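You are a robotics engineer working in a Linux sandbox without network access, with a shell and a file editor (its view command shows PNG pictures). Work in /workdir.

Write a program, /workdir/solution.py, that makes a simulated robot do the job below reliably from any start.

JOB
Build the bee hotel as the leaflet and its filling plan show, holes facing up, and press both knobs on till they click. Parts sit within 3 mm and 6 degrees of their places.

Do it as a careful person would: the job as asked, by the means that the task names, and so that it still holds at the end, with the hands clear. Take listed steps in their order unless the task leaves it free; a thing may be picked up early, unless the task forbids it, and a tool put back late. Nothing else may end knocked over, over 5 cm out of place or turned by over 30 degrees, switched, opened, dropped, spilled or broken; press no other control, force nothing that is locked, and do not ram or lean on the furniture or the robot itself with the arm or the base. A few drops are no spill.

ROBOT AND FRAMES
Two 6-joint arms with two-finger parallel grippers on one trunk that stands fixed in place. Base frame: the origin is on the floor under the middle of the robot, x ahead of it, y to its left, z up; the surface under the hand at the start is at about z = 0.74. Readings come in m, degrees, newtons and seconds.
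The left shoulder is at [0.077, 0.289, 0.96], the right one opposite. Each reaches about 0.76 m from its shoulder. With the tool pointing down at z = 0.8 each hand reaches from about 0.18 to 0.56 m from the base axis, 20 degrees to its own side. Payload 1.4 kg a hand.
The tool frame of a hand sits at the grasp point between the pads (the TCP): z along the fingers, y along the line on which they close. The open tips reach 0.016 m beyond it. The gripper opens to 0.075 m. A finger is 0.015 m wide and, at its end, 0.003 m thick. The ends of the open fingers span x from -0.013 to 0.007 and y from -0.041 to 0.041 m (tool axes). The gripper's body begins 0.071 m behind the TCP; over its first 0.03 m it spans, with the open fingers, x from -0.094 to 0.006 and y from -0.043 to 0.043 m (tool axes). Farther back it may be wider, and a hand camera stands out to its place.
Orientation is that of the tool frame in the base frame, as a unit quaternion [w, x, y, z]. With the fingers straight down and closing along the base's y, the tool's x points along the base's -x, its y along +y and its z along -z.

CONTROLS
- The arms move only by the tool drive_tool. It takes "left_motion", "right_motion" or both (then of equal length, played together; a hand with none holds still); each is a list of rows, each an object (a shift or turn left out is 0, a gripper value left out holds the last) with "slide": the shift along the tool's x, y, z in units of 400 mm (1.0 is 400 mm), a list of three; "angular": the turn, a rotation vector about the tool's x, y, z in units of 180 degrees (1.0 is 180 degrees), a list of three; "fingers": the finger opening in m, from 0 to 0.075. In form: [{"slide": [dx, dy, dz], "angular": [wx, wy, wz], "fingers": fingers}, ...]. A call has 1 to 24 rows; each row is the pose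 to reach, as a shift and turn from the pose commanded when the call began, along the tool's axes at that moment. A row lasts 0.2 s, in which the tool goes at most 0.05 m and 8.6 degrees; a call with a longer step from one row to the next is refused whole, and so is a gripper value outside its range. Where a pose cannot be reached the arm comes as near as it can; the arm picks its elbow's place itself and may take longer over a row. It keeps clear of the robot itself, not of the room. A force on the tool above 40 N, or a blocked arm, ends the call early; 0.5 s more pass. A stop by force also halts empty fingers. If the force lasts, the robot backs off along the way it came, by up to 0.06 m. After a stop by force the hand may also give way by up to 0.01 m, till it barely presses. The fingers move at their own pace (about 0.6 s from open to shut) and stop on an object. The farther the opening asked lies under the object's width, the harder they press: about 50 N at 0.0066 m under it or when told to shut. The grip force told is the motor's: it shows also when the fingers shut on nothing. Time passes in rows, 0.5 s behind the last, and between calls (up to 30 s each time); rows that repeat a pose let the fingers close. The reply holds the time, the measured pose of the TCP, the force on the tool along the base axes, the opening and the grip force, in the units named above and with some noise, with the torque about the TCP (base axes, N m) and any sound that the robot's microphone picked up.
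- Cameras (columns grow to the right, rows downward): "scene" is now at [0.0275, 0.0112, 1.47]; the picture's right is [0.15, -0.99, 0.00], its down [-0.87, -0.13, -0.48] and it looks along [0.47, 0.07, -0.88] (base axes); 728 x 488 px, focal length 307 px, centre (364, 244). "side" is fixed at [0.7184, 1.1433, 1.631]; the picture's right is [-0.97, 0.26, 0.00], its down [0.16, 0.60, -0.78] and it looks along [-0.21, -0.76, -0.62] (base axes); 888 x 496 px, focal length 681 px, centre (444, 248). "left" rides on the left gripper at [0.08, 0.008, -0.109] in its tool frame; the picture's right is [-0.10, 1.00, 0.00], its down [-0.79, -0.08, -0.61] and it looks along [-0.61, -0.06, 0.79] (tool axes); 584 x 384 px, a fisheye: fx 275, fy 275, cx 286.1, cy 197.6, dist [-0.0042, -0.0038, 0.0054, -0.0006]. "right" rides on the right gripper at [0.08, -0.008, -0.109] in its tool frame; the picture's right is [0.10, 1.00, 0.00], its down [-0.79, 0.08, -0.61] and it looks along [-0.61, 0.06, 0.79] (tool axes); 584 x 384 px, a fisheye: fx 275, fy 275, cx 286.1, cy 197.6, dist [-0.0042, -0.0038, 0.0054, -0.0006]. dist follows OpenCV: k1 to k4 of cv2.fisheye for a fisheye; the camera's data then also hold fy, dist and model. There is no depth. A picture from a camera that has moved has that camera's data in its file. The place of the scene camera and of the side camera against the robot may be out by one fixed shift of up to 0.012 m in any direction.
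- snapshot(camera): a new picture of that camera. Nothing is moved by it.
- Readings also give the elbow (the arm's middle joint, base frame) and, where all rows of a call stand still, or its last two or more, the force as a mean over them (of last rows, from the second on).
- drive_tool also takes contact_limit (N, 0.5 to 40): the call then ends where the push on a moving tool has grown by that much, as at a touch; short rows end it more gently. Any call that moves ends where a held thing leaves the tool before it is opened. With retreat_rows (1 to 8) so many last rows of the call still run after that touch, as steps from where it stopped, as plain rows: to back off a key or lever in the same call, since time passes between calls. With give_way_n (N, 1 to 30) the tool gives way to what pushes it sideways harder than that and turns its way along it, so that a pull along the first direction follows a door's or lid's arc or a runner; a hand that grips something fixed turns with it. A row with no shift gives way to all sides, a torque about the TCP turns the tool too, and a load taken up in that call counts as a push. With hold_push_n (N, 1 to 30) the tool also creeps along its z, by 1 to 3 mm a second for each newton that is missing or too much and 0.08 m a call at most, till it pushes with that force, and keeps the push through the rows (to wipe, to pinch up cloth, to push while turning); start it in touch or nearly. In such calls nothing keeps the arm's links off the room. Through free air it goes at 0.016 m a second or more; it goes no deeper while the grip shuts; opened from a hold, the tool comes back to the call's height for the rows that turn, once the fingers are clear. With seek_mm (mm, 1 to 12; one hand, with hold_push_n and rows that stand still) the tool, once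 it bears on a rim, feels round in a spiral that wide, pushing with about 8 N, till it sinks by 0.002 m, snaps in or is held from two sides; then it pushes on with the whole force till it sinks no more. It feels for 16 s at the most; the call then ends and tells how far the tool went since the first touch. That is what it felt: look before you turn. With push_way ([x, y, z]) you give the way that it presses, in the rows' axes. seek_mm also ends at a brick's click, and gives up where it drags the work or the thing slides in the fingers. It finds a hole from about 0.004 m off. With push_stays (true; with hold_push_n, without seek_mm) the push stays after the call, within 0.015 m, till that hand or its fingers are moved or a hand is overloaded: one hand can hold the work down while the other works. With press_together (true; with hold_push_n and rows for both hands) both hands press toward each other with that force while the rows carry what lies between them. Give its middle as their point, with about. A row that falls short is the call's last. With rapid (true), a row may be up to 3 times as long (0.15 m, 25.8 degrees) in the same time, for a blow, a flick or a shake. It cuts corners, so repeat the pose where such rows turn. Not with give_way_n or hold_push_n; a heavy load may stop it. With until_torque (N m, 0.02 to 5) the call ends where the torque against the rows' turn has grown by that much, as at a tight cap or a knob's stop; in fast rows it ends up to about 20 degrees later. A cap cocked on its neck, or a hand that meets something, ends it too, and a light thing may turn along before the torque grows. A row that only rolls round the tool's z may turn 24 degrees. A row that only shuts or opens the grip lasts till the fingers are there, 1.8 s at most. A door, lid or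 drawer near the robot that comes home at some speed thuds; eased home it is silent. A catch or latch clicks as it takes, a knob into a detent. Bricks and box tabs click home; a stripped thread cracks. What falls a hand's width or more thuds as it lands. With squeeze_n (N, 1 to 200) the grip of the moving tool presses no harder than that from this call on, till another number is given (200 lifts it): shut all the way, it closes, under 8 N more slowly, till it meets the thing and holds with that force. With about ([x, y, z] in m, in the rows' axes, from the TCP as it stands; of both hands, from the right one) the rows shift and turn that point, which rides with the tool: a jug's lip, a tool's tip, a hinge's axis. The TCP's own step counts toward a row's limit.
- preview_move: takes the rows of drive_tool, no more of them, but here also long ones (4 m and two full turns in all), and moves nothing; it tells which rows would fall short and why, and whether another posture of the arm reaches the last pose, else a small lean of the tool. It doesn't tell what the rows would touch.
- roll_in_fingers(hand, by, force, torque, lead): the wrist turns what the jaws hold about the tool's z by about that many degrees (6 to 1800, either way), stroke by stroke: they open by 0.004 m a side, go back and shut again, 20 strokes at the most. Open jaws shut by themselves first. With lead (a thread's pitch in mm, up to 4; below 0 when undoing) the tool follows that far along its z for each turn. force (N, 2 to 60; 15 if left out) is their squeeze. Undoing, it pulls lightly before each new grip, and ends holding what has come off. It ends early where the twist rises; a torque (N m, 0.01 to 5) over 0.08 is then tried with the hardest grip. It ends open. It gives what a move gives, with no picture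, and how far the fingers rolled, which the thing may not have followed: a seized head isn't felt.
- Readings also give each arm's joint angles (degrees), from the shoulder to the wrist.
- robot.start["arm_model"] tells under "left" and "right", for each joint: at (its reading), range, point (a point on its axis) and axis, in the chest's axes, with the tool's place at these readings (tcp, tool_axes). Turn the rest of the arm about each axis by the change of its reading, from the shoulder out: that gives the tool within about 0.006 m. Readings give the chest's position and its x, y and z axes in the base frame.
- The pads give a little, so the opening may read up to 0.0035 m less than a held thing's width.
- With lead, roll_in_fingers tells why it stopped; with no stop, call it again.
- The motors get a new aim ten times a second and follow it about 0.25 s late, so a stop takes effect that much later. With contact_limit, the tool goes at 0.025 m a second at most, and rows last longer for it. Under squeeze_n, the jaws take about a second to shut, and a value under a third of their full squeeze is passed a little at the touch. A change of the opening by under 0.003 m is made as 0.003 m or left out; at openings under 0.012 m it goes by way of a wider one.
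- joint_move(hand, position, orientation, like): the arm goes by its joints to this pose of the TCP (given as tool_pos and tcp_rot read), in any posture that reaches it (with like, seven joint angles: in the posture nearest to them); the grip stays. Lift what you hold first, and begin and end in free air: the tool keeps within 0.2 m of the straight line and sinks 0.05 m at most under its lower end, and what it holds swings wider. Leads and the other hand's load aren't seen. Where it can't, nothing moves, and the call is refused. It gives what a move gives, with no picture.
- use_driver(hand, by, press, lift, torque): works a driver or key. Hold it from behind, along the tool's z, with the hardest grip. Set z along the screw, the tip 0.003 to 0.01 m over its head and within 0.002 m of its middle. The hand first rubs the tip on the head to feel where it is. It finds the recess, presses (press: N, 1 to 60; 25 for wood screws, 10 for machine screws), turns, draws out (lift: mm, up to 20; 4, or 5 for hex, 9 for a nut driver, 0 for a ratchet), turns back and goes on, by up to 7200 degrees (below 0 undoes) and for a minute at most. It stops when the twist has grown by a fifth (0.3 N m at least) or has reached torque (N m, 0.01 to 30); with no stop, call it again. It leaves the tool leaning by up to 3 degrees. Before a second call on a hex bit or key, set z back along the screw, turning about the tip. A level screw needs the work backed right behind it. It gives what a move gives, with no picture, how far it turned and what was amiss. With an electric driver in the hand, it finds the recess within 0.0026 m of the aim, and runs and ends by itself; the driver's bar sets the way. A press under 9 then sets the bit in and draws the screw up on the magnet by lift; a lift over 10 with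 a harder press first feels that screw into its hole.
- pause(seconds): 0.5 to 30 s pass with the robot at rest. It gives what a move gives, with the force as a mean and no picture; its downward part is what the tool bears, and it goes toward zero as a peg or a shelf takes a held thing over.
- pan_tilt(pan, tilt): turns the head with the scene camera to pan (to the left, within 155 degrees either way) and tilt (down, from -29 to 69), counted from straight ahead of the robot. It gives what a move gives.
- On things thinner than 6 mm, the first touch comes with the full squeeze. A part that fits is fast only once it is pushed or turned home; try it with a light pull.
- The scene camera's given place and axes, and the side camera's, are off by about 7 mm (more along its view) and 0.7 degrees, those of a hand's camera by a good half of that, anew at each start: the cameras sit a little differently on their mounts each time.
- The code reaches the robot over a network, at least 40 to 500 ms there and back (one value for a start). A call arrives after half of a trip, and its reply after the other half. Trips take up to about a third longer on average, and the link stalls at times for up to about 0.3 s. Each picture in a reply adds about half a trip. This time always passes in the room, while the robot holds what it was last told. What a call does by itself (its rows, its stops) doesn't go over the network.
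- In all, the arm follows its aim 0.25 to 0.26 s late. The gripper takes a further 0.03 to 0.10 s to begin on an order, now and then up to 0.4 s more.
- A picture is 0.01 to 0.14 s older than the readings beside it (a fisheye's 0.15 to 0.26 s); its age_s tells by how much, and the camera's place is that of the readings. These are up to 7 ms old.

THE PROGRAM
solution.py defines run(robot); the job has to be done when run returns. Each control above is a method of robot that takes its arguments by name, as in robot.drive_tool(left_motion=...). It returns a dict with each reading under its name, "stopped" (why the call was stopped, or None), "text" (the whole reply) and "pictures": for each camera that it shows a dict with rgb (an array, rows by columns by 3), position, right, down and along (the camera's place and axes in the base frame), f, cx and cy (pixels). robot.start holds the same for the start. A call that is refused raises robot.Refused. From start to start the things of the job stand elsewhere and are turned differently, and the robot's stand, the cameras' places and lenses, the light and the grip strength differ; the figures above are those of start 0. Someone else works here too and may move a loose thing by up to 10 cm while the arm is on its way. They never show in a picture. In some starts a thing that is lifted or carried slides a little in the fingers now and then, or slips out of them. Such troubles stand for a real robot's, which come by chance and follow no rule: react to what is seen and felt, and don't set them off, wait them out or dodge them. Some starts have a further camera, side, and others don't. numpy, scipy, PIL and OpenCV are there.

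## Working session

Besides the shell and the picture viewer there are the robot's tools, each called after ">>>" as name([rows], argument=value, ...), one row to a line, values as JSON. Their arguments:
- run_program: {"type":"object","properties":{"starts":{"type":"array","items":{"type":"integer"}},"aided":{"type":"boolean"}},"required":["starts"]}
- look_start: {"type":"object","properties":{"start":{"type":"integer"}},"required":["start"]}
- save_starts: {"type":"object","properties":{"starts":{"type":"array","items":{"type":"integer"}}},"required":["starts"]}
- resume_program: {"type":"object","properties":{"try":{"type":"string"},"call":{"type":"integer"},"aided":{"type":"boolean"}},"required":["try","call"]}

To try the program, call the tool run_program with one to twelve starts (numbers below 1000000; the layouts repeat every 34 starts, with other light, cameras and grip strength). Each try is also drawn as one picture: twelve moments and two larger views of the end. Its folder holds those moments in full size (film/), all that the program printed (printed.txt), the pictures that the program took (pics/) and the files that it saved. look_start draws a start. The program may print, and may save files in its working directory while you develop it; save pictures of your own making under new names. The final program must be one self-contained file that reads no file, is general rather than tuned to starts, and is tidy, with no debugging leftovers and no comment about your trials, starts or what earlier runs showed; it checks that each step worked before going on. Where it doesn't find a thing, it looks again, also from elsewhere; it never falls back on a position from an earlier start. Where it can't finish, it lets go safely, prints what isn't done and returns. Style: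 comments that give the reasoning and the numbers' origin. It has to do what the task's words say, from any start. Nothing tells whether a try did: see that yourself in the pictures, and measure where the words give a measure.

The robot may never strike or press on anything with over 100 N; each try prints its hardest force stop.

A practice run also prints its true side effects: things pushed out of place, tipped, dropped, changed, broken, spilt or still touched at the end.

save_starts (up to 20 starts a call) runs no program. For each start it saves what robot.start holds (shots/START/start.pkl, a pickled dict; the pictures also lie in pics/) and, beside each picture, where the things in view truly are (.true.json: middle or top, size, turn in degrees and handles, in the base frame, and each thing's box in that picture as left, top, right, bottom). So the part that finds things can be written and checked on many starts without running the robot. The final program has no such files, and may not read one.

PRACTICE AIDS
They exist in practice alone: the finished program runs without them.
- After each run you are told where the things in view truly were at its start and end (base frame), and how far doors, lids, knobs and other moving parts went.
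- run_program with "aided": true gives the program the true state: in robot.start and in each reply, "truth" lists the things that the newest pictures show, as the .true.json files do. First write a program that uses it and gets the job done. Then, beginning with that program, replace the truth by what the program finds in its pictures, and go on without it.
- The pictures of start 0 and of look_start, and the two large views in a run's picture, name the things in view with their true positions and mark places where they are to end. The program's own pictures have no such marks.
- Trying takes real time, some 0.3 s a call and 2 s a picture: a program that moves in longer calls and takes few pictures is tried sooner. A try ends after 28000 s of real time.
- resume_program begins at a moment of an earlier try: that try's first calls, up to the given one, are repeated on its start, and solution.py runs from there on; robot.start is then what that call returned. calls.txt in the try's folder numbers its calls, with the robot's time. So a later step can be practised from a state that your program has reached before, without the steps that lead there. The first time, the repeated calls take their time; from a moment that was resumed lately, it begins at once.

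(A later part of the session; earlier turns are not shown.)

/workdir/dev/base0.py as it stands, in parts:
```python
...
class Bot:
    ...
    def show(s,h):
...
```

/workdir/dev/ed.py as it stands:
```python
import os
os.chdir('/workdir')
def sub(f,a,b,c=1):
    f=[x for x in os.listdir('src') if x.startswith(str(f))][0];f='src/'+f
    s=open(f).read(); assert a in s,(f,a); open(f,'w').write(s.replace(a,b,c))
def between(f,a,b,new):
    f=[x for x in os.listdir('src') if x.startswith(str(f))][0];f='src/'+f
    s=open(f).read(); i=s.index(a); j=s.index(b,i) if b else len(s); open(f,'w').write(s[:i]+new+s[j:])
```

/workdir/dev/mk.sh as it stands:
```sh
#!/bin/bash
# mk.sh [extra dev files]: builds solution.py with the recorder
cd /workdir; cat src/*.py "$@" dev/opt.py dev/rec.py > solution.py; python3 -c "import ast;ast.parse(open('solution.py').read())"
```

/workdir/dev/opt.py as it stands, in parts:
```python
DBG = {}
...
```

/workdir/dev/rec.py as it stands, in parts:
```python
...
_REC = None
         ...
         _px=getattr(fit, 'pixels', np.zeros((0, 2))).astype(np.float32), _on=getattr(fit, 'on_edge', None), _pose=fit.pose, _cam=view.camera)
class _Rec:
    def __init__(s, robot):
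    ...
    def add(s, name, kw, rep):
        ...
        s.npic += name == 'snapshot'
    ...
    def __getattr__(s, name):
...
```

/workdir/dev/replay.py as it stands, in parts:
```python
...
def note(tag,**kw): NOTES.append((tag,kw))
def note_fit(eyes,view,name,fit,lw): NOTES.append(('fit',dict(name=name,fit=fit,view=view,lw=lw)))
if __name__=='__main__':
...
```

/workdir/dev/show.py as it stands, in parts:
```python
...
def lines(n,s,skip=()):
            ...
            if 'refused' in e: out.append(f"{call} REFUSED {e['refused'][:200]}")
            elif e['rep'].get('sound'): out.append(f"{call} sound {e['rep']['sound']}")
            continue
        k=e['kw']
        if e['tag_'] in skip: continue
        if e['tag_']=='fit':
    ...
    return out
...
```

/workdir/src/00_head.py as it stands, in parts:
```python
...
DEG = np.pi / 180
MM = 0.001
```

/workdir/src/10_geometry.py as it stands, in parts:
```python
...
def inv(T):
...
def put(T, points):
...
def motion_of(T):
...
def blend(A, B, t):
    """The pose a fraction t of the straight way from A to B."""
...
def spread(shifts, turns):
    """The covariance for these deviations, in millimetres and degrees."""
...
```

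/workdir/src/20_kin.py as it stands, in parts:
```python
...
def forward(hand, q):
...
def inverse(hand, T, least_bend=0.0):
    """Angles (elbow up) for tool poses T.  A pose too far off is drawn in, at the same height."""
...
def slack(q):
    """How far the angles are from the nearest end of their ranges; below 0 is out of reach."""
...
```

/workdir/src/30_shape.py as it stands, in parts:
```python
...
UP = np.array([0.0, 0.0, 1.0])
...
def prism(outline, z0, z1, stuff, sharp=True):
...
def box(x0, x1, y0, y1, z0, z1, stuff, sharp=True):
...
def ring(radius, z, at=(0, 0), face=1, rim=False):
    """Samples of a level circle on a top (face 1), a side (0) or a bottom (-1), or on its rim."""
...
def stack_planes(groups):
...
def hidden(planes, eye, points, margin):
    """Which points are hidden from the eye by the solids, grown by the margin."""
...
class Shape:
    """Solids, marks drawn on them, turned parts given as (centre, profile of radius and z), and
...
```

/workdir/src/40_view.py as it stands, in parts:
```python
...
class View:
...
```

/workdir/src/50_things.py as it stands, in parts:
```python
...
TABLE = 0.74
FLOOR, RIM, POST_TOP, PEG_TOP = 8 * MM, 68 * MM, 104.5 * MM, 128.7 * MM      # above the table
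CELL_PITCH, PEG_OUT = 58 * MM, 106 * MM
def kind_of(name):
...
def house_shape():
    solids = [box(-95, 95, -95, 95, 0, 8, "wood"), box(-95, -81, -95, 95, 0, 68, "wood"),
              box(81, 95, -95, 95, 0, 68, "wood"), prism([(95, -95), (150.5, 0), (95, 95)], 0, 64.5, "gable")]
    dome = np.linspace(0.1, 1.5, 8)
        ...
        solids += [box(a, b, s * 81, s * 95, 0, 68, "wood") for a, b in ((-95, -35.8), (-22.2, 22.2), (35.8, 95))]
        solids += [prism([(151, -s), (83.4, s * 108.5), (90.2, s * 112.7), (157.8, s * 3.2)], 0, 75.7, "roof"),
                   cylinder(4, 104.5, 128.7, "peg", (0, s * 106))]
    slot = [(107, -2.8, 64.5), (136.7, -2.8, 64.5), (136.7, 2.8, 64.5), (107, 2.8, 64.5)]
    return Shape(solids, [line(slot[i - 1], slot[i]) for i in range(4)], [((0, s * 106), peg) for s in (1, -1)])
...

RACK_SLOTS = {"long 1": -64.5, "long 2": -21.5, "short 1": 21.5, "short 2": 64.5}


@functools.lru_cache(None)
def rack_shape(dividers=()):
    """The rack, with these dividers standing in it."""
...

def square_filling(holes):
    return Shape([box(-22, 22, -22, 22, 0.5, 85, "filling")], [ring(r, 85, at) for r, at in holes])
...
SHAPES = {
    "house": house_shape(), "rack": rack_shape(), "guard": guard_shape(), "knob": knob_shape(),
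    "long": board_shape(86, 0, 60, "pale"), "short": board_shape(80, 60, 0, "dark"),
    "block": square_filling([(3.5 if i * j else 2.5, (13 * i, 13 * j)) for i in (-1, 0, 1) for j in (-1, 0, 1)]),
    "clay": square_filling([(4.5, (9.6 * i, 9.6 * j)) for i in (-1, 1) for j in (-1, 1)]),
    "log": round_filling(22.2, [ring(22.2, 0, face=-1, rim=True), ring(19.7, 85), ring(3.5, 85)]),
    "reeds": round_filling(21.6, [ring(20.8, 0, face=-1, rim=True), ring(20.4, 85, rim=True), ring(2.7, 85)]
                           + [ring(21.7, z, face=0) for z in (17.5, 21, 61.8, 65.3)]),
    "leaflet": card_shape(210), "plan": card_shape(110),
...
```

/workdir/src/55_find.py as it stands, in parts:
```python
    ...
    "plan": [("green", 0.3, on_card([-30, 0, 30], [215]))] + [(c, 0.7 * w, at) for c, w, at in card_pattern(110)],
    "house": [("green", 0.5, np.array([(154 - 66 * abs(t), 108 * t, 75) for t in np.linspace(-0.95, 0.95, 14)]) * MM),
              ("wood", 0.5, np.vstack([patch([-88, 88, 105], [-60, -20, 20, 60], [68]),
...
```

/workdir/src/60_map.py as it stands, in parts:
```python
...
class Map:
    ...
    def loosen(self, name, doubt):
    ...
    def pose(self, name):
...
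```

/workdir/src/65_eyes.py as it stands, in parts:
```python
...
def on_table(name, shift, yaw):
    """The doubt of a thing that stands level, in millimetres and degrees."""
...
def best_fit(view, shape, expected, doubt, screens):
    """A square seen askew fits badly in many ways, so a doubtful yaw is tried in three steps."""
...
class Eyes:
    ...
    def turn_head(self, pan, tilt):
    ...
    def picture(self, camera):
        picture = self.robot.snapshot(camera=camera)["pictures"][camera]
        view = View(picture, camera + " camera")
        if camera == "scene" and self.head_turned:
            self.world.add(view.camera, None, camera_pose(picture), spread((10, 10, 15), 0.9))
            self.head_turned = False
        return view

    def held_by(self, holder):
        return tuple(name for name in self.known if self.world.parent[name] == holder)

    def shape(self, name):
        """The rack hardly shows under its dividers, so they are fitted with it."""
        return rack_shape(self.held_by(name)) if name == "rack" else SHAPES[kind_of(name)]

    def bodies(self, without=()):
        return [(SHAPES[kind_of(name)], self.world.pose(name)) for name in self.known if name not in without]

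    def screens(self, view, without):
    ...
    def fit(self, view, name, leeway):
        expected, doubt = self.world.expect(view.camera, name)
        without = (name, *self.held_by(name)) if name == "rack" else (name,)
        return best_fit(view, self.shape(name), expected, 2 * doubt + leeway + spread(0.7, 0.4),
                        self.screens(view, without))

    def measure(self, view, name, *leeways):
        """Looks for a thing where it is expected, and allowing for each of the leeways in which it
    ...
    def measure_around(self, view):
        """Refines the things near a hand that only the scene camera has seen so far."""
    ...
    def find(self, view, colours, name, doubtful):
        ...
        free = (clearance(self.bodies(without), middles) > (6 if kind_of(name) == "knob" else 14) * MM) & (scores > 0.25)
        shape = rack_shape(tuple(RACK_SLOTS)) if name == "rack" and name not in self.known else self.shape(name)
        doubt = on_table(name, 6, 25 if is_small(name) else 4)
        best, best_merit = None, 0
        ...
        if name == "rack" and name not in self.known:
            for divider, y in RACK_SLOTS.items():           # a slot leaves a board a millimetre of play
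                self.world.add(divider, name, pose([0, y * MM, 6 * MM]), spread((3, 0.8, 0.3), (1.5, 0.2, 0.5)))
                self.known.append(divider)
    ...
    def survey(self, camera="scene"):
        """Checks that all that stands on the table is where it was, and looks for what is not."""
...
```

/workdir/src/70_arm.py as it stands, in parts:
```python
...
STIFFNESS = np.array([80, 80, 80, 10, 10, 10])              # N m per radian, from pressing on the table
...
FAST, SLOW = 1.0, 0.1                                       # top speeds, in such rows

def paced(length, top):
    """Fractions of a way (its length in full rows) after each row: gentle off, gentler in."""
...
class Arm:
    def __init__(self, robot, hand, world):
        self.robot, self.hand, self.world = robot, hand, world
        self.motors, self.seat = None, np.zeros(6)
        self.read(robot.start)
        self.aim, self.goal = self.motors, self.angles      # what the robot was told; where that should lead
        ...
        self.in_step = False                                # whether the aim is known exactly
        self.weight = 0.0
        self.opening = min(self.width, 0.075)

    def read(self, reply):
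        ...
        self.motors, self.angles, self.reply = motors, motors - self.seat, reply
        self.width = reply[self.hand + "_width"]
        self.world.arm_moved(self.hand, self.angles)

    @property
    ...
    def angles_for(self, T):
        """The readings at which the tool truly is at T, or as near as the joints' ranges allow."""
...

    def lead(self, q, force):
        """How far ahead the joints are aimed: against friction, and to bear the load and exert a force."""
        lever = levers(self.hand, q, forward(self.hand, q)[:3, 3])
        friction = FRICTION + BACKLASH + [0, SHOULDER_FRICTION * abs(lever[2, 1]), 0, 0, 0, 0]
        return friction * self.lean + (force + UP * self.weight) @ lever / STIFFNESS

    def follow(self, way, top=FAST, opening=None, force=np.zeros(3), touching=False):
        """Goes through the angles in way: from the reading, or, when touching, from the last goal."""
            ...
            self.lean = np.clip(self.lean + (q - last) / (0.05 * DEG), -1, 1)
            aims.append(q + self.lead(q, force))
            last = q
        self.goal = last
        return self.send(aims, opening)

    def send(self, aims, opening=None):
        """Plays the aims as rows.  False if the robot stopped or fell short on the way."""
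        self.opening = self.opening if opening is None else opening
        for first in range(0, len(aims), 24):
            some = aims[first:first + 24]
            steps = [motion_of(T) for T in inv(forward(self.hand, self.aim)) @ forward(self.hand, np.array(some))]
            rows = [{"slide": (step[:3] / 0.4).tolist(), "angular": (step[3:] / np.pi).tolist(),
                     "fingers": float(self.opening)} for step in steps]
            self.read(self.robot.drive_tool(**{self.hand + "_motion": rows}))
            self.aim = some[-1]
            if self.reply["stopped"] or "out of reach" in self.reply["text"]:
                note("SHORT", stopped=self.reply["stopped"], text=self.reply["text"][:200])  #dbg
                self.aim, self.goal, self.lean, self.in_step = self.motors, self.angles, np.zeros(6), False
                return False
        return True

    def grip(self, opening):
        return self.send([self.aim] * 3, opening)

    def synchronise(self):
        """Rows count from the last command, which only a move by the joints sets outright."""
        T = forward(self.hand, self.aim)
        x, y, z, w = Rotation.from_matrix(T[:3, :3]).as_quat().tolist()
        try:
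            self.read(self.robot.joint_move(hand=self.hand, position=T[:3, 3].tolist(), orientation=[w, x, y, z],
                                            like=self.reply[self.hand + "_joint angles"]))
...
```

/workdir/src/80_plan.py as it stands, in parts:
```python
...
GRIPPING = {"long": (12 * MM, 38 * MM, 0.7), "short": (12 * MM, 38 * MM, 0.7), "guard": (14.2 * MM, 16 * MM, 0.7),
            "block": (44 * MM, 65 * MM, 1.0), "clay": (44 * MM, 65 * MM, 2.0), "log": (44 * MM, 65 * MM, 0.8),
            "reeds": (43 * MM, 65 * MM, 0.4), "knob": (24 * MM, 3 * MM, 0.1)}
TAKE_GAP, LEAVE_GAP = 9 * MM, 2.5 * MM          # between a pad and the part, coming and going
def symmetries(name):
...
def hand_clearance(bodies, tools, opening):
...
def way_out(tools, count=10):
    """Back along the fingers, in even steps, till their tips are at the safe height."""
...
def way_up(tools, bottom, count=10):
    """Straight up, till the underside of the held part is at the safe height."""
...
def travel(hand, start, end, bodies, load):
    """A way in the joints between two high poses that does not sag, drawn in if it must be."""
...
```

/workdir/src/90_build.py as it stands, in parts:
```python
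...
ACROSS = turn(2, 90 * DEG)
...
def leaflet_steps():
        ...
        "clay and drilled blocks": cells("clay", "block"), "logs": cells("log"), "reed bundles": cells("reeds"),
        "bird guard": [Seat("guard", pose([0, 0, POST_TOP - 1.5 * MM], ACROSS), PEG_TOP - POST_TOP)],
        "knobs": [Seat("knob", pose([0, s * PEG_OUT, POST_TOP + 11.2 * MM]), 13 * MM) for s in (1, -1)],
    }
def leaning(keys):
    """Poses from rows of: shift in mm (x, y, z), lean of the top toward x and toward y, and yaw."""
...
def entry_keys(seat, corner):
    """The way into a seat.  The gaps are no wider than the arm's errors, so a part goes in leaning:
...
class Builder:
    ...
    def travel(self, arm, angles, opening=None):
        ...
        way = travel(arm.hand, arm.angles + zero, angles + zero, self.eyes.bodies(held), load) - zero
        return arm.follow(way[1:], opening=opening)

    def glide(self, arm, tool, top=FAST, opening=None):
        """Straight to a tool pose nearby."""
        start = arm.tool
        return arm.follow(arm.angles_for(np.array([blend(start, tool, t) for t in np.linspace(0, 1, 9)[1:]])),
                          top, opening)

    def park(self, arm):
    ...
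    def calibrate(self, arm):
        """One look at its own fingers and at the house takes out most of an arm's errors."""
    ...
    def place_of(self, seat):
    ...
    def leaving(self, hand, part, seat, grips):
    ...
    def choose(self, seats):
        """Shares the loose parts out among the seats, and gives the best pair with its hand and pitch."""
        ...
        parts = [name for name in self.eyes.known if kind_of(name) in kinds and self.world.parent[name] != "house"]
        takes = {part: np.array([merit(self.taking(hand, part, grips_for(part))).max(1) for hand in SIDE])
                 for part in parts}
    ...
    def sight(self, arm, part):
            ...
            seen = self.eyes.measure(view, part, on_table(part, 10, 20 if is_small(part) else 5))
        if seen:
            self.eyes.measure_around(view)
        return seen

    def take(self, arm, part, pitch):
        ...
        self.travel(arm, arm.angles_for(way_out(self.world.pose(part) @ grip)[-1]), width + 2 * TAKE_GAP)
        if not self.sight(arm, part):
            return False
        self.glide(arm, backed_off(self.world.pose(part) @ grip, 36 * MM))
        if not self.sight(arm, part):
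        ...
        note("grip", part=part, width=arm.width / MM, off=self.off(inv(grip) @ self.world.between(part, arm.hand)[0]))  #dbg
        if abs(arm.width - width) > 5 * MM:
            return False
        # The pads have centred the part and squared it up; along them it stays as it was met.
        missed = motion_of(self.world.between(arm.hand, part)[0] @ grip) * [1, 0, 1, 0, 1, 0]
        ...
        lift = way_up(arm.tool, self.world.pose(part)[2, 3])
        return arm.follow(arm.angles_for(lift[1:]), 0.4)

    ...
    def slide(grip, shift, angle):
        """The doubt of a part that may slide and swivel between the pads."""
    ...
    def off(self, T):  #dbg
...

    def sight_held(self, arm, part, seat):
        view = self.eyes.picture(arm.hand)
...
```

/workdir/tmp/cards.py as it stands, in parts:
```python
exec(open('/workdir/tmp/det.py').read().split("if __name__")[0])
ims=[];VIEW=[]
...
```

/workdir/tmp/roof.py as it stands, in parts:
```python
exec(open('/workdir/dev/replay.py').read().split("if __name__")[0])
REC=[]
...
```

```bash
cd /workdir && cp -r src tmp/src_v1 && cat > tmp/e1.py <<'EOF'
exec(open('/workdir/dev/ed.py').read())
sub(50,"prism([(95, -95), (150.5, 0), (95, 95)], 0, 64.5,","prism([(95, -97), (154, 0), (95, 97)], 0, 64.3,")
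sub(50,"prism([(151, -s), (83.4, s * 108.5), (90.2, s * 112.7), (157.8, s * 3.2)], 0, 75.7,","prism([(153.8, s * -0.4), (86.9, s * 109.3), (94.2, s * 113.8), (163.7, s * -0.4)], 0, 79.5,")
sub(50,"slot = [(107, -2.8, 64.5), (136.7, -2.8, 64.5), (136.7, 2.8, 64.5), (107, 2.8, 64.5)]","slot = [(107, -2.8, 64.3), (137, -2.8, 64.3), (137, 2.8, 64.3), (107, 2.8, 64.3)]")
sub(50,"""[ring(20.8, 0, face=-1, rim=True), ring(20.4, 85, rim=True), ring(2.7, 85)]
                           + [ring(21.7, z, face=0) for z in (17.5, 21, 61.8, 65.3)]""","""[ring(21.1, 0, face=-1, rim=True), ring(20, 85, rim=True), ring(2.4, 85)]
                           + [ring(21.7, z, face=0) for z in (18, 23, 62, 67)]""")
between(50,"@functools.lru_cache(None)\ndef rack_shape","def square_filling",'''def rack_shape():
    ends = np.r_[-85, (np.array([*RACK_SLOTS.values()])[:, None] + [-7.4, 7.4]).ravel(), 85]
    return Shape([box(-55, 55, -85, 85, 0, 6, "rack")]
                 + [box(s * 42, s * 56, a, b, 6, 23, "rack") for s in (1, -1) for a, b in ends.reshape(-1, 2)])


''')
sub(50,'''RACK_SLOTS = {"long 1": -64.5, "long 2": -21.5, "short 1": 21.5, "short 2": 64.5}
''','''RACK_SLOTS = {"long 1": -64.5, "long 2": -21.5, "short 1": 21.5, "short 2": 64.5}
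IN_RACK = {name: pose([0, y * MM, 6 * MM]) for name, y in RACK_SLOTS.items()}
''')
sub(55,"(154 - 66 * abs(t), 108 * t, 75)","(159 - 68 * abs(t), 111 * t, 79)")
open('src/30_shape.py','a').write('''class Group:
    """Shapes at given poses, seen as one: a holder hardly shows under the parts that it holds."""

    def __init__(self, members):
        self.members = members
        self.planes = stack_planes([planes @ inv(T) for shape, T in members for planes in shape.planes])

    def outline(self, eye):
        outlines = [(shape.outline(put(inv(T), eye)), T) for shape, T in self.members]
        points = np.vstack([put(T, points) for (points, _), T in outlines])
        directions = np.vstack([directions @ T[:3, :3].T for (_, directions), T in outlines])
        shows = ~hidden(self.planes, eye, points, -0.3 * MM)
        return points[shows], directions[shows]


''')
between(65,"    def shape(self, name):","    def bodies",'''    def shape(self, name):
        parts = IN_RACK if name == "rack" and name not in self.known else {
            part: self.world.local[part] for part in self.held_by(name)}
        own = SHAPES[kind_of(name)]
        return Group([(own, np.eye(4))] + [(SHAPES[kind_of(part)], T) for part, T in parts.items()]) if parts else own

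''')
sub(65,'''        without = (name, *self.held_by(name)) if name == "rack" else (name,)
        return best_fit(view, self.shape(name), expected, 2 * doubt + leeway + spread(0.7, 0.4),
                        self.screens(view, without))''','''        return best_fit(view, self.shape(name), expected, 2 * doubt + leeway + spread(0.7, 0.4),
                        self.screens(view, (name, *self.held_by(name))))''')
sub(65,'''        shape = rack_shape(tuple(RACK_SLOTS)) if name == "rack" and name not in self.known else self.shape(name)
''','''        shape = self.shape(name)
''')
sub(65,'''for divider, y in RACK_SLOTS.items():           # a slot leaves a board a millimetre of play
                self.world.add(divider, name, pose([0, y * MM, 6 * MM]), spread''','''for divider, T in IN_RACK.items():              # a slot leaves a board a millimetre of play
                self.world.add(divider, name, T, spread''')
sub(65,'''        view = View(picture, camera + " camera")
''','''        view = View(picture, camera + " camera")
''')
sub(65,'''            self.head_turned = False
        return view''','''            self.head_turned = False
        note_state(self)  #dbg
        return view''')
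sub(65,'''    def held_by(self, holder):''','''    def forget(self, name):
        if name in self.known:
            self.known.remove(name)

    def held_by(self, holder):''')

# ---- arm
sub(70,'''def paced(''','''class Setback(Exception):
    """A step did not work out; the robot gets clear, looks afresh and goes on from what it sees."""


def paced(''')
sub(70,'''        self.motors, self.seat = None, np.zeros(6)
''','''        self.motors, self.seat, self.sounds = None, np.zeros(6), ""
''')
sub(70,'''        self.weight = 0.0
''','''        self.weight, self.push = 0.0, 0.0                   # newtons borne, and pressed down with
''')
sub(70,'''        self.width = reply[self.hand + "_width"]
''','''        self.width = reply[self.hand + "_width"]
        self.sounds += str(reply.get("heard") or "")
''')
sub(70,"def lead(self, q, force):","def lead(self, q, push):")
sub(70,"to bear the load and exert a force","to bear the load or to press")
sub(70,"(force + UP * self.weight) @ lever / STIFFNESS","(self.weight - push) * lever[2] / STIFFNESS")
sub(70,"opening=None, force=np.zeros(3), touching=False","opening=None, touching=False")
sub(70,"self.lead(q, force))","self.lead(q, self.push))")
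between(70,"        return self.send(aims, opening)","    def synchronise",'''        self.send(aims, opening)

    def press(self, push):
        """Changes the downward push by two newtons a row, and holds it for a moment."""
        pushes = np.linspace(self.push, push, 2 + int(abs(push - self.push) / 2))[1:]
        self.push = push
        self.send([self.goal + self.lead(self.goal, push) for push in (*pushes, push, push)])

    def send(self, aims, opening=None):
        self.opening = self.opening if opening is None else opening
        for first in range(0, len(aims), 24):
            some = aims[first:first + 24]
            steps = [motion_of(T) for T in inv(forward(self.hand, self.aim)) @ forward(self.hand, np.array(some))]
            rows = [{"slide": (step[:3] / 0.4).tolist(), "angular": (step[3:] / np.pi).tolist(),
                     "fingers": float(self.opening)} for step in steps]
            self.read(self.robot.drive_tool(**{self.hand + "_motion": rows}))
            self.aim = some[-1]
            if self.reply["stopped"] or "out of reach" in self.reply["text"]:
                note("SHORT", stopped=self.reply["stopped"], text=self.reply["text"][:200])  #dbg
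                self.aim, self.goal, self.lean, self.push = self.motors, self.angles, np.zeros(6), 0.0
                self.synchronise()
                raise Setback(f"the {self.hand} arm's move was cut short")

    def grip(self, opening):
        self.send([self.aim] * 3, opening)

''')

# ---- builder
sub(90,"pose([0, 0, POST_TOP - 1.5 * MM], ACROSS)","pose([0, 0, POST_TOP], ACROSS)")
sub(90,"POST_TOP + 11.2 * MM]), 13 * MM)","KNOB_SEAT]), PEG_TOP - KNOB_SEAT)")
sub(50,"FLOOR, RIM, POST_TOP, PEG_TOP = 8 * MM, 68 * MM, 104.5 * MM, 128.7 * MM      # above the table","FLOOR, RIM, POST_TOP, KNOB_SEAT, PEG_TOP = np.array([8, 68, 105, 117.7, 128.7]) * MM      # above the table")
sub(90,"        return arm.follow(way[1:], opening=opening)","        arm.follow(way[1:], opening=opening)")
sub(90,'''        return arm.follow(arm.angles_for(np.array([blend(start, tool, t) for t in np.linspace(0, 1, 9)[1:]])),
                          top, opening)''','''        arm.follow(arm.angles_for(np.array([blend(start, tool, t) for t in np.linspace(0, 1, 9)[1:]])), top, opening)''')
sub(90,'''        takes = {part''','''        if not parts:
            raise Setback("no part for this step is in sight")
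        takes = {part''')
sub(90,'''        if seen:
            self.eyes.measure_around(view)
        return seen
''','''        if not seen:
            raise Setback(f"{part} is not where it was")
        self.eyes.measure_around(view)
''')
sub(90,'''        if not self.sight(arm, part):
            return False
''','''        self.sight(arm, part)
''',2)
sub(90,'''        if abs(arm.width - width) > 5 * MM:
            return False
''','''        if abs(arm.width - width) > 5 * MM:
            raise Setback(f"the fingers missed {part}")
''')
sub(90,"        return arm.follow(arm.angles_for(lift[1:]), 0.4)","        arm.follow(arm.angles_for(lift[1:]), 0.4)")
between(90,"    def sight_held(",None,'''    def sight_held(self, arm, part):
        view = self.eyes.picture(arm.hand)
        if not self.eyes.measure(view, part, self.slide(inv(self.world.local[part]), 5, 6)):
            raise Setback(f"{part} is not seen in the fingers")
        if not self.eyes.measure(view, "house", on_table("house", 8, 4)):
            raise Setback("the house is not where it was")

    def deliver(self, arm, part, seat):
        turns = symmetries(part)
        spin = turns[self.leaving(arm.hand, part, seat, turns @ inv(self.world.local[part])).argmax()]

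        def tools(keys):
            return self.place_of(seat) @ leaning(keys) @ spin @ inv(self.world.local[part])

        def height():
            note("at", part=part, off=self.off(inv(self.place_of(seat)) @ self.world.pose(part) @ inv(spin)), force=arm.reply[arm.hand + "_wrist_force"])  #dbg
            return (self.world.pose(part)[2, 3] - self.place_of(seat)[2, 3]) / MM

        def lead_through(keys, top):
            steps = np.vstack([np.linspace(a, b, 6)[1:] for a, b in zip(keys, keys[1:])])
            arm.follow(arm.angles_for(tools(steps)), top, touching=True)

        above = way_up(tools(np.zeros(6)), self.place_of(seat)[2, 3])[-1]
        self.travel(arm, arm.angles_for(above))
        self.sight_held(arm, part)

        def room(keys):
            T = tools(keys)
            width = GRIPPING[seat.kind][0]
            return min(slack(inverse(arm.hand, T)).min() / DEG, hand_clearance(self.eyes.bodies([part]), T, width).min() / MM)

        ways = sorted((entry_keys(seat, corner) for corner in itertools.product((1, -1), repeat=2)), key=room, reverse=True)
        arm.sounds = ""
        for keys in ways[:3]:
            self.glide(arm, tools(keys[0]), 0.5)
            self.sight_held(arm, part)
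            height()
            lead_through(keys, 0.05)
            last, stuck = keys[-1], 0
            while stuck < 3:
                z = height()
                if z < 2.5 or seat.kind == "knob" and z < seat.entry / MM - 2:
                    break
                if z < last[2] + 4:
                    deeper = np.array([0, 0, max(z - 24, -4), 0, 0, 0])
                    lead_through([last, deeper], SLOW)
                    last, stuck = deeper, 0
                else:
                    stuck += 1
                    angle = np.linspace(0, 4 * np.pi, 17)
                    size = (2 + 1.5 * stuck) * np.minimum(1, np.minimum(angle, angle[::-1]))
                    ring_keys = np.c_[size * np.cos(angle), size * np.sin(angle), z - 7 + 0 * angle, 0 * angle, 0 * angle,
                                      0.3 * size * np.sin(1.5 * angle)]
                    note("wiggle", n=stuck)  #dbg
                    lead_through([last, *ring_keys], 0.08)
                    last = ring_keys[-1]
            self.world.loosen("house", spread((1, 1, 0), (0, 0, 0.5)))
            if stuck < 3:
                break
            lead_through([last, [0, 0, seat.entry / MM + 10, 0, 0, 0]], SLOW)
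        else:
            raise Setback(f"{part} does not go in")
        if seat.kind == "knob":
            lead_through([last, np.zeros(6)], 0.05)
            height()
            for push in (4, 8, 12, 17, 23, 30):
                if "snap" not in arm.sounds:
                    arm.press(push)
                    height()
            arm.press(0)
            if "snap" not in arm.sounds:
                raise Setback(f"{part} did not click")
        self.sight_held(arm, part)
        height()
        self.let_go(arm, part, "house", seat.pose @ spin)
        view = self.eyes.picture(arm.hand)
        self.eyes.measure(view, "house", on_table("house", 8, 4))
        self.eyes.measure(view, part, spread((2, 2, 10), 3))
        note("placed", part=part, off=self.off(inv(seat.pose @ spin) @ self.world.local[part]))  #dbg
        seat.part = part

    def let_go(self, arm, part, holder, T):
        arm.weight = 0.0
        arm.grip(arm.width + 2 * LEAVE_GAP + 1.5 * MM)
        self.world.add(part, holder, T, spread((1, 1, 1), (1, 1, 1)))
        arm.follow(arm.angles_for(way_out(arm.tool)[1:]), 0.4)

    def recover(self, arm):
        self.eyes.picture(arm.hand)  #dbg
        for part in self.eyes.held_by(arm.hand):
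            if arm.width > GRIPPING[kind_of(part)][0] - 5 * MM:
                raise StopIteration
            self.eyes.forget(part)
            arm.weight = 0.0
        arm.grip(0.06)
        arm.follow(arm.angles_for(way_out(arm.tool)[1:]), 0.4)
        self.eyes.picture(arm.hand)  #dbg

    def build(self):
        for arm in self.arms.values():
            self.park(arm)
        self.eyes.turn_head(0, 60)
        self.eyes.survey()
        for arm in self.arms.values():
            self.calibrate(arm)
        for title, seats in self.steps.items():
            for _ in range(len(seats) + 3):
                empty = [seat for seat in seats if not seat.part]
                if not empty:
                    break
                missing = self.eyes.survey()
                if missing: note("missing", names=missing)  #dbg
                try:
                    part, seat, arm, pitch = self.choose(empty)
                except Setback as setback:
                    print(setback)
                    break
                try:
                    self.take(arm, part, pitch)
                    self.deliver(arm, part, seat)
                except Setback as setback:
                    print(setback)
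                    note("SETBACK", text=str(setback))  #dbg
                    self.recover(arm)
                self.park(arm)
                if DBG.get("until") == title and all(seat.part for seat in seats): return  #dbg


def run(robot):
    Builder(robot).build()


''')
s=open('dev/rec.py').read()
s=s.replace("class _Rec:","""def note_state(eyes):
    w = eyes.world
    note('state', _w=dict(parent=dict(w.parent), local=dict(w.local), slot=dict(w.slot), cov=w.cov.astype(np.float32), angles=dict(w.angles), zero=dict(w.zero)),
         _known=list(eyes.known), _close=set(eyes.seen_close), _width={h: a.width for h, a in eyes.arms.items()}, _pic=_REC.npic)
class _Rec:""")
open('dev/rec.py','w').write(s)
s=open('dev/show.py').read()
s=s.replace("e['rep'].get('sound'): out.append(f\"{call} sound {e['rep']['sound']}\")","e['rep'].get('heard'): out.append(f\"{call} HEARD {e['rep']['heard']}\")").replace("if e['tag_'] in skip: continue","if e['tag_'] in skip or e['tag_']=='state': continue")
open('dev/show.py','w').write(s)
s=open('dev/replay.py').read()
s=s.replace("def note_fit(","def note_state(eyes): pass\ndef note_fit(")
open('dev/replay.py','w').write(s)
s=open('tmp/det.py').read()
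s=s.replace("def note_fit(","def note_state(eyes): pass\ndef note_fit(")
open('tmp/det.py','w').write(s)
EOF
python3 tmp/e1.py && dev/mk.sh && python3 tmp/det.py 2>&1 | grep -v "^    [a-z]*[0-9]" | cut -c1-230 | head -50
```

```text
2 4.7s [] le0.94/1.36 pl1.00/1.47 ho0.88/1.18 ra0.91/1.27 gu0.95/1.26 cl1.00/1.52 re0.94/1.29 re0.89/1.23 re0.89/1.21 lo0.98/1.52 lo0.90/1.24 bl0.88/1.54 bl0.96/1.41 bl0.93/1.35 kn0.95/1.25 kn0.91/1.19
    again 1.3s [] 
3 4.6s [] le0.75/1.14 pl0.90/1.13 ho0.88/1.15 ra0.89/1.43 gu0.94/1.21 cl0.96/1.52 re0.92/1.38 re0.86/1.29 re0.88/1.23 lo0.86/1.20 lo0.76/0.92 bl0.83/1.39 bl0.95/1.33 bl0.91/1.30 kn0.94/1.53 kn0.70/1.32
    again 1.3s [] 
5 5.5s [] le0.98/1.21 pl0.74/1.01 ho0.94/1.33 ra0.87/1.38 gu0.89/1.18 cl0.93/1.42 re0.87/1.33 re0.84/1.15 re0.87/1.15 lo0.93/1.49 lo0.89/0.96 bl0.94/1.60 bl0.94/1.49 bl0.96/1.40 kn0.85/1.41 kn0.95/1.30
    again 1.4s [] 
9 7.0s [] le0.84/1.28 pl0.91/1.28 ho0.95/1.45 ra0.86/1.24 gu0.92/1.46 cl0.90/1.31 re0.94/1.44 re0.91/1.34 re0.93/1.32 lo0.84/1.43 lo0.94/1.15 bl0.98/1.62 bl0.95/1.56 bl0.92/1.27 kn1.00/1.39 kn1.00/1.33
    again 1.4s [] 
22 5.3s [] le0.85/1.31 pl0.82/1.30 ho0.93/1.28 ra0.83/1.17 gu0.90/1.25 cl0.91/1.26 re0.85/1.33 re0.87/1.31 re0.84/1.22 lo0.91/1.51 lo0.88/1.30 bl0.84/1.56 bl0.92/1.38 bl0.90/1.34 kn1.00/1.44 kn1.00/1.05
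    again 1.4s [] 
23 4.8s [] le0.80/1.02 pl0.86/1.21 ho0.94/1.18 ra0.89/1.27 gu0.98/1.27 cl0.92/1.40 re0.97/1.35 re0.93/1.31 re0.83/1.13 lo0.86/1.44 lo0.88/1.41 bl1.00/1.41 bl0.94/1.29 bl0.89/1.21 kn0.90/0.91 kn0.97/0.95
    again 1.4s [] kn0.90/0.91
25 4.7s [] le0.83/1.22 pl0.83/1.15 ho0.96/1.22 ra0.88/1.43 gu0.97/1.44 cl0.93/1.38 re0.92/1.31 re0.87/1.24 re0.92/1.24 lo0.84/1.28 lo0.84/1.21 bl0.98/1.48 bl0.94/1.36 bl0.97/1.28 kn1.00/1.41 kn0.87/1.14
    again 1.3s [] 
34 4.6s [] le0.82/1.19 pl0.94/1.29 ho0.96/1.37 ra0.93/1.31 gu0.90/1.27 cl0.88/1.42 re0.92/1.37 re0.96/1.35 re0.91/1.16 lo0.98/1.47 lo0.81/1.31 bl0.83/1.49 bl0.98/1.57 bl0.90/1.30 kn0.93/1.39 kn1.00/1.24
    again 1.3s [] 
    left le0.93 ho0.94 cl0.82 re0.89 [-0.2  0.4  0.1  1.4  0.6 -0.6]
    right ri0.96 ho0.92 ra0.89 lo0.93 re0.93 re0.95 [-0.8 -0.2  0.3 -0.6  1.3 -3.1]
35 5.2s [] le0.76/1.02 pl0.78/1.23 ho0.94/1.28 ra0.84/1.44 gu0.97/1.38 cl0.98/1.47 re0.87/1.26 re0.88/1.23 re0.68/0.95 lo0.94/1.41 lo0.86/1.26 bl0.92/1.55 bl0.98/1.44 bl0.90/1.23 kn0.97/1.36 kn0.95/1.28
    again 1.4s [] 
    left le0.90 ho0.85 kn1.00 cl0.89 lo0.92 [ 0.6 -0.2 -0.1  0.5 -1.1  2.4]
    right ri0.94 ho0.91 bl0.90 re0.91 lo0.98 [-0.2 -0.6  0.4 -1.6  2.5 -0. ]
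36 4.2s [] le1.00/1.50 pl1.00/1.45 ho0.89/1.25 ra0.87/1.24 gu0.97/1.14 cl0.98/1.56 re0.87/1.32 re0.89/1.33 re0.89/1.25 lo0.92/1.51 lo0.90/1.28 bl0.90/1.57 bl0.96/1.41 bl0.98/1.39 kn1.00/1.43 kn0.97/1.36
    again 1.1s [] 
    left le0.74 ho0.93 gu0.68 bl0.85 kn1.00 [-0.5  0.3  0.1  1.6  2.5 -1.1]
    right ri0.99 ho0.90 re0.90 [ 1.  -0.2  0.1 -0.8 -0.6  3.8]
38 5.0s [] le0.99/1.24 pl0.97/1.15 ho0.95/1.28 ra0.90/1.33 gu0.97/1.33 cl0.93/1.51 re0.93/1.33 re0.90/1.29 re0.85/1.22 lo0.97/1.53 lo0.84/1.38 bl0.92/1.47 bl0.97/1.49 bl0.91/1.21 kn0.77/1.21 kn0.89/1.12
    again 1.3s [] 
    left le0.93 ho0.93 cl0.90 kn0.97 [ 0.7  0.3  0.1  1.6 -1.6  2.3]
    right ri0.93 ho0.88 bl0.95 re0.87 lo0.85 re0.90 bl0.91 [ 0.9  0.2  0.5  1.9 -0.1  4.2]
39 5.2s [] le1.00/1.41 pl1.00/1.29 ho0.96/1.39 ra0.90/1.32 gu0.96/1.29 cl0.91/1.45 re0.91/1.32 re0.92/1.22 re0.96/1.26 lo0.92/1.44 lo0.93/1.12 bl0.97/1.59 bl0.96/1.42 bl0.99/1.43 kn1.00/1.43 kn1.00/1.15
    again 1.4s [] 
    left le0.85 ho0.96 kn1.00 [-0.5  0.1  0.1  0.1  2.  -0.7]
    right ri0.93 ho0.88 ra0.83 bl0.99 bl0.90 re0.89 [-0.1  0.3 -0.2  1.6 -1.2 -1.2]
42 4.9s [] le0.83/1.18 pl0.85/1.12 ho0.91/1.16 ra0.83/1.29 gu0.89/1.39 cl0.86/1.41 re0.83/1.33 re0.88/1.29 re0.92/1.18 lo0.88/1.46 lo0.90/1.36 bl0.91/1.58 bl0.91/1.57 bl0.93/1.45 kn1.00/1.55 kn0.84/1.33
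    again 1.5s [] 
    left le0.97 ho0.94 cl0.96 kn1.00 [ 0.1  0.1  0.1  1.9  2.5 -0.5]
    right ri0.93 ho0.93 bl0.85 lo0.97 re0.91 [-0.1  0.7 -0.1  3.8 -1.  -0.3]
44 4.4s [] le0.74/1.03 pl0.86/1.27 ho0.90/1.07 ra0.80/1.26 gu0.90/1.21 cl0.83/1.10 re0.80/1.23 re0.85/1.19 re0.81/1.17 lo0.95/1.48 lo0.85/1.40 bl0.95/1.52 bl0.85/1.36 bl0.87/1.26 kn0.85/1.17 kn0.82/0.99
    again 1.2s [] 
    left le0.91 ho0.89 gu0.78 [ 0.  -0.1  0.  -1.4  1.5  1. ]
    right ri0.85 ho0.93 bl0.97 [ 0.1  1.  -0.2  2.7 -2.   1.4]
45 3.9s [] le0.83/1.36 pl0.83/1.21 ho0.92/1.27 ra0.88/1.47 gu0.92/1.35 cl0.91/1.42 re0.87/1.34 re0.97/1.35 re0.97/1.19 lo0.93/1.43 lo0.88/1.22 bl0.84/1.50 bl0.90/1.44 bl0.90/1.38 kn1.00/1.49 kn1.00/1.33
    again 1.0s [] 
    left le0.99 ho0.93 lo0.94 cl0.83 [ 0.2 -0.2 -0.1 -0.8  0.9  1.1]
    right ri0.94 ho0.92 bl0.93 lo0.86 [-0.3  0.3 -0.4 -0.  -1.1 -2.8]
```

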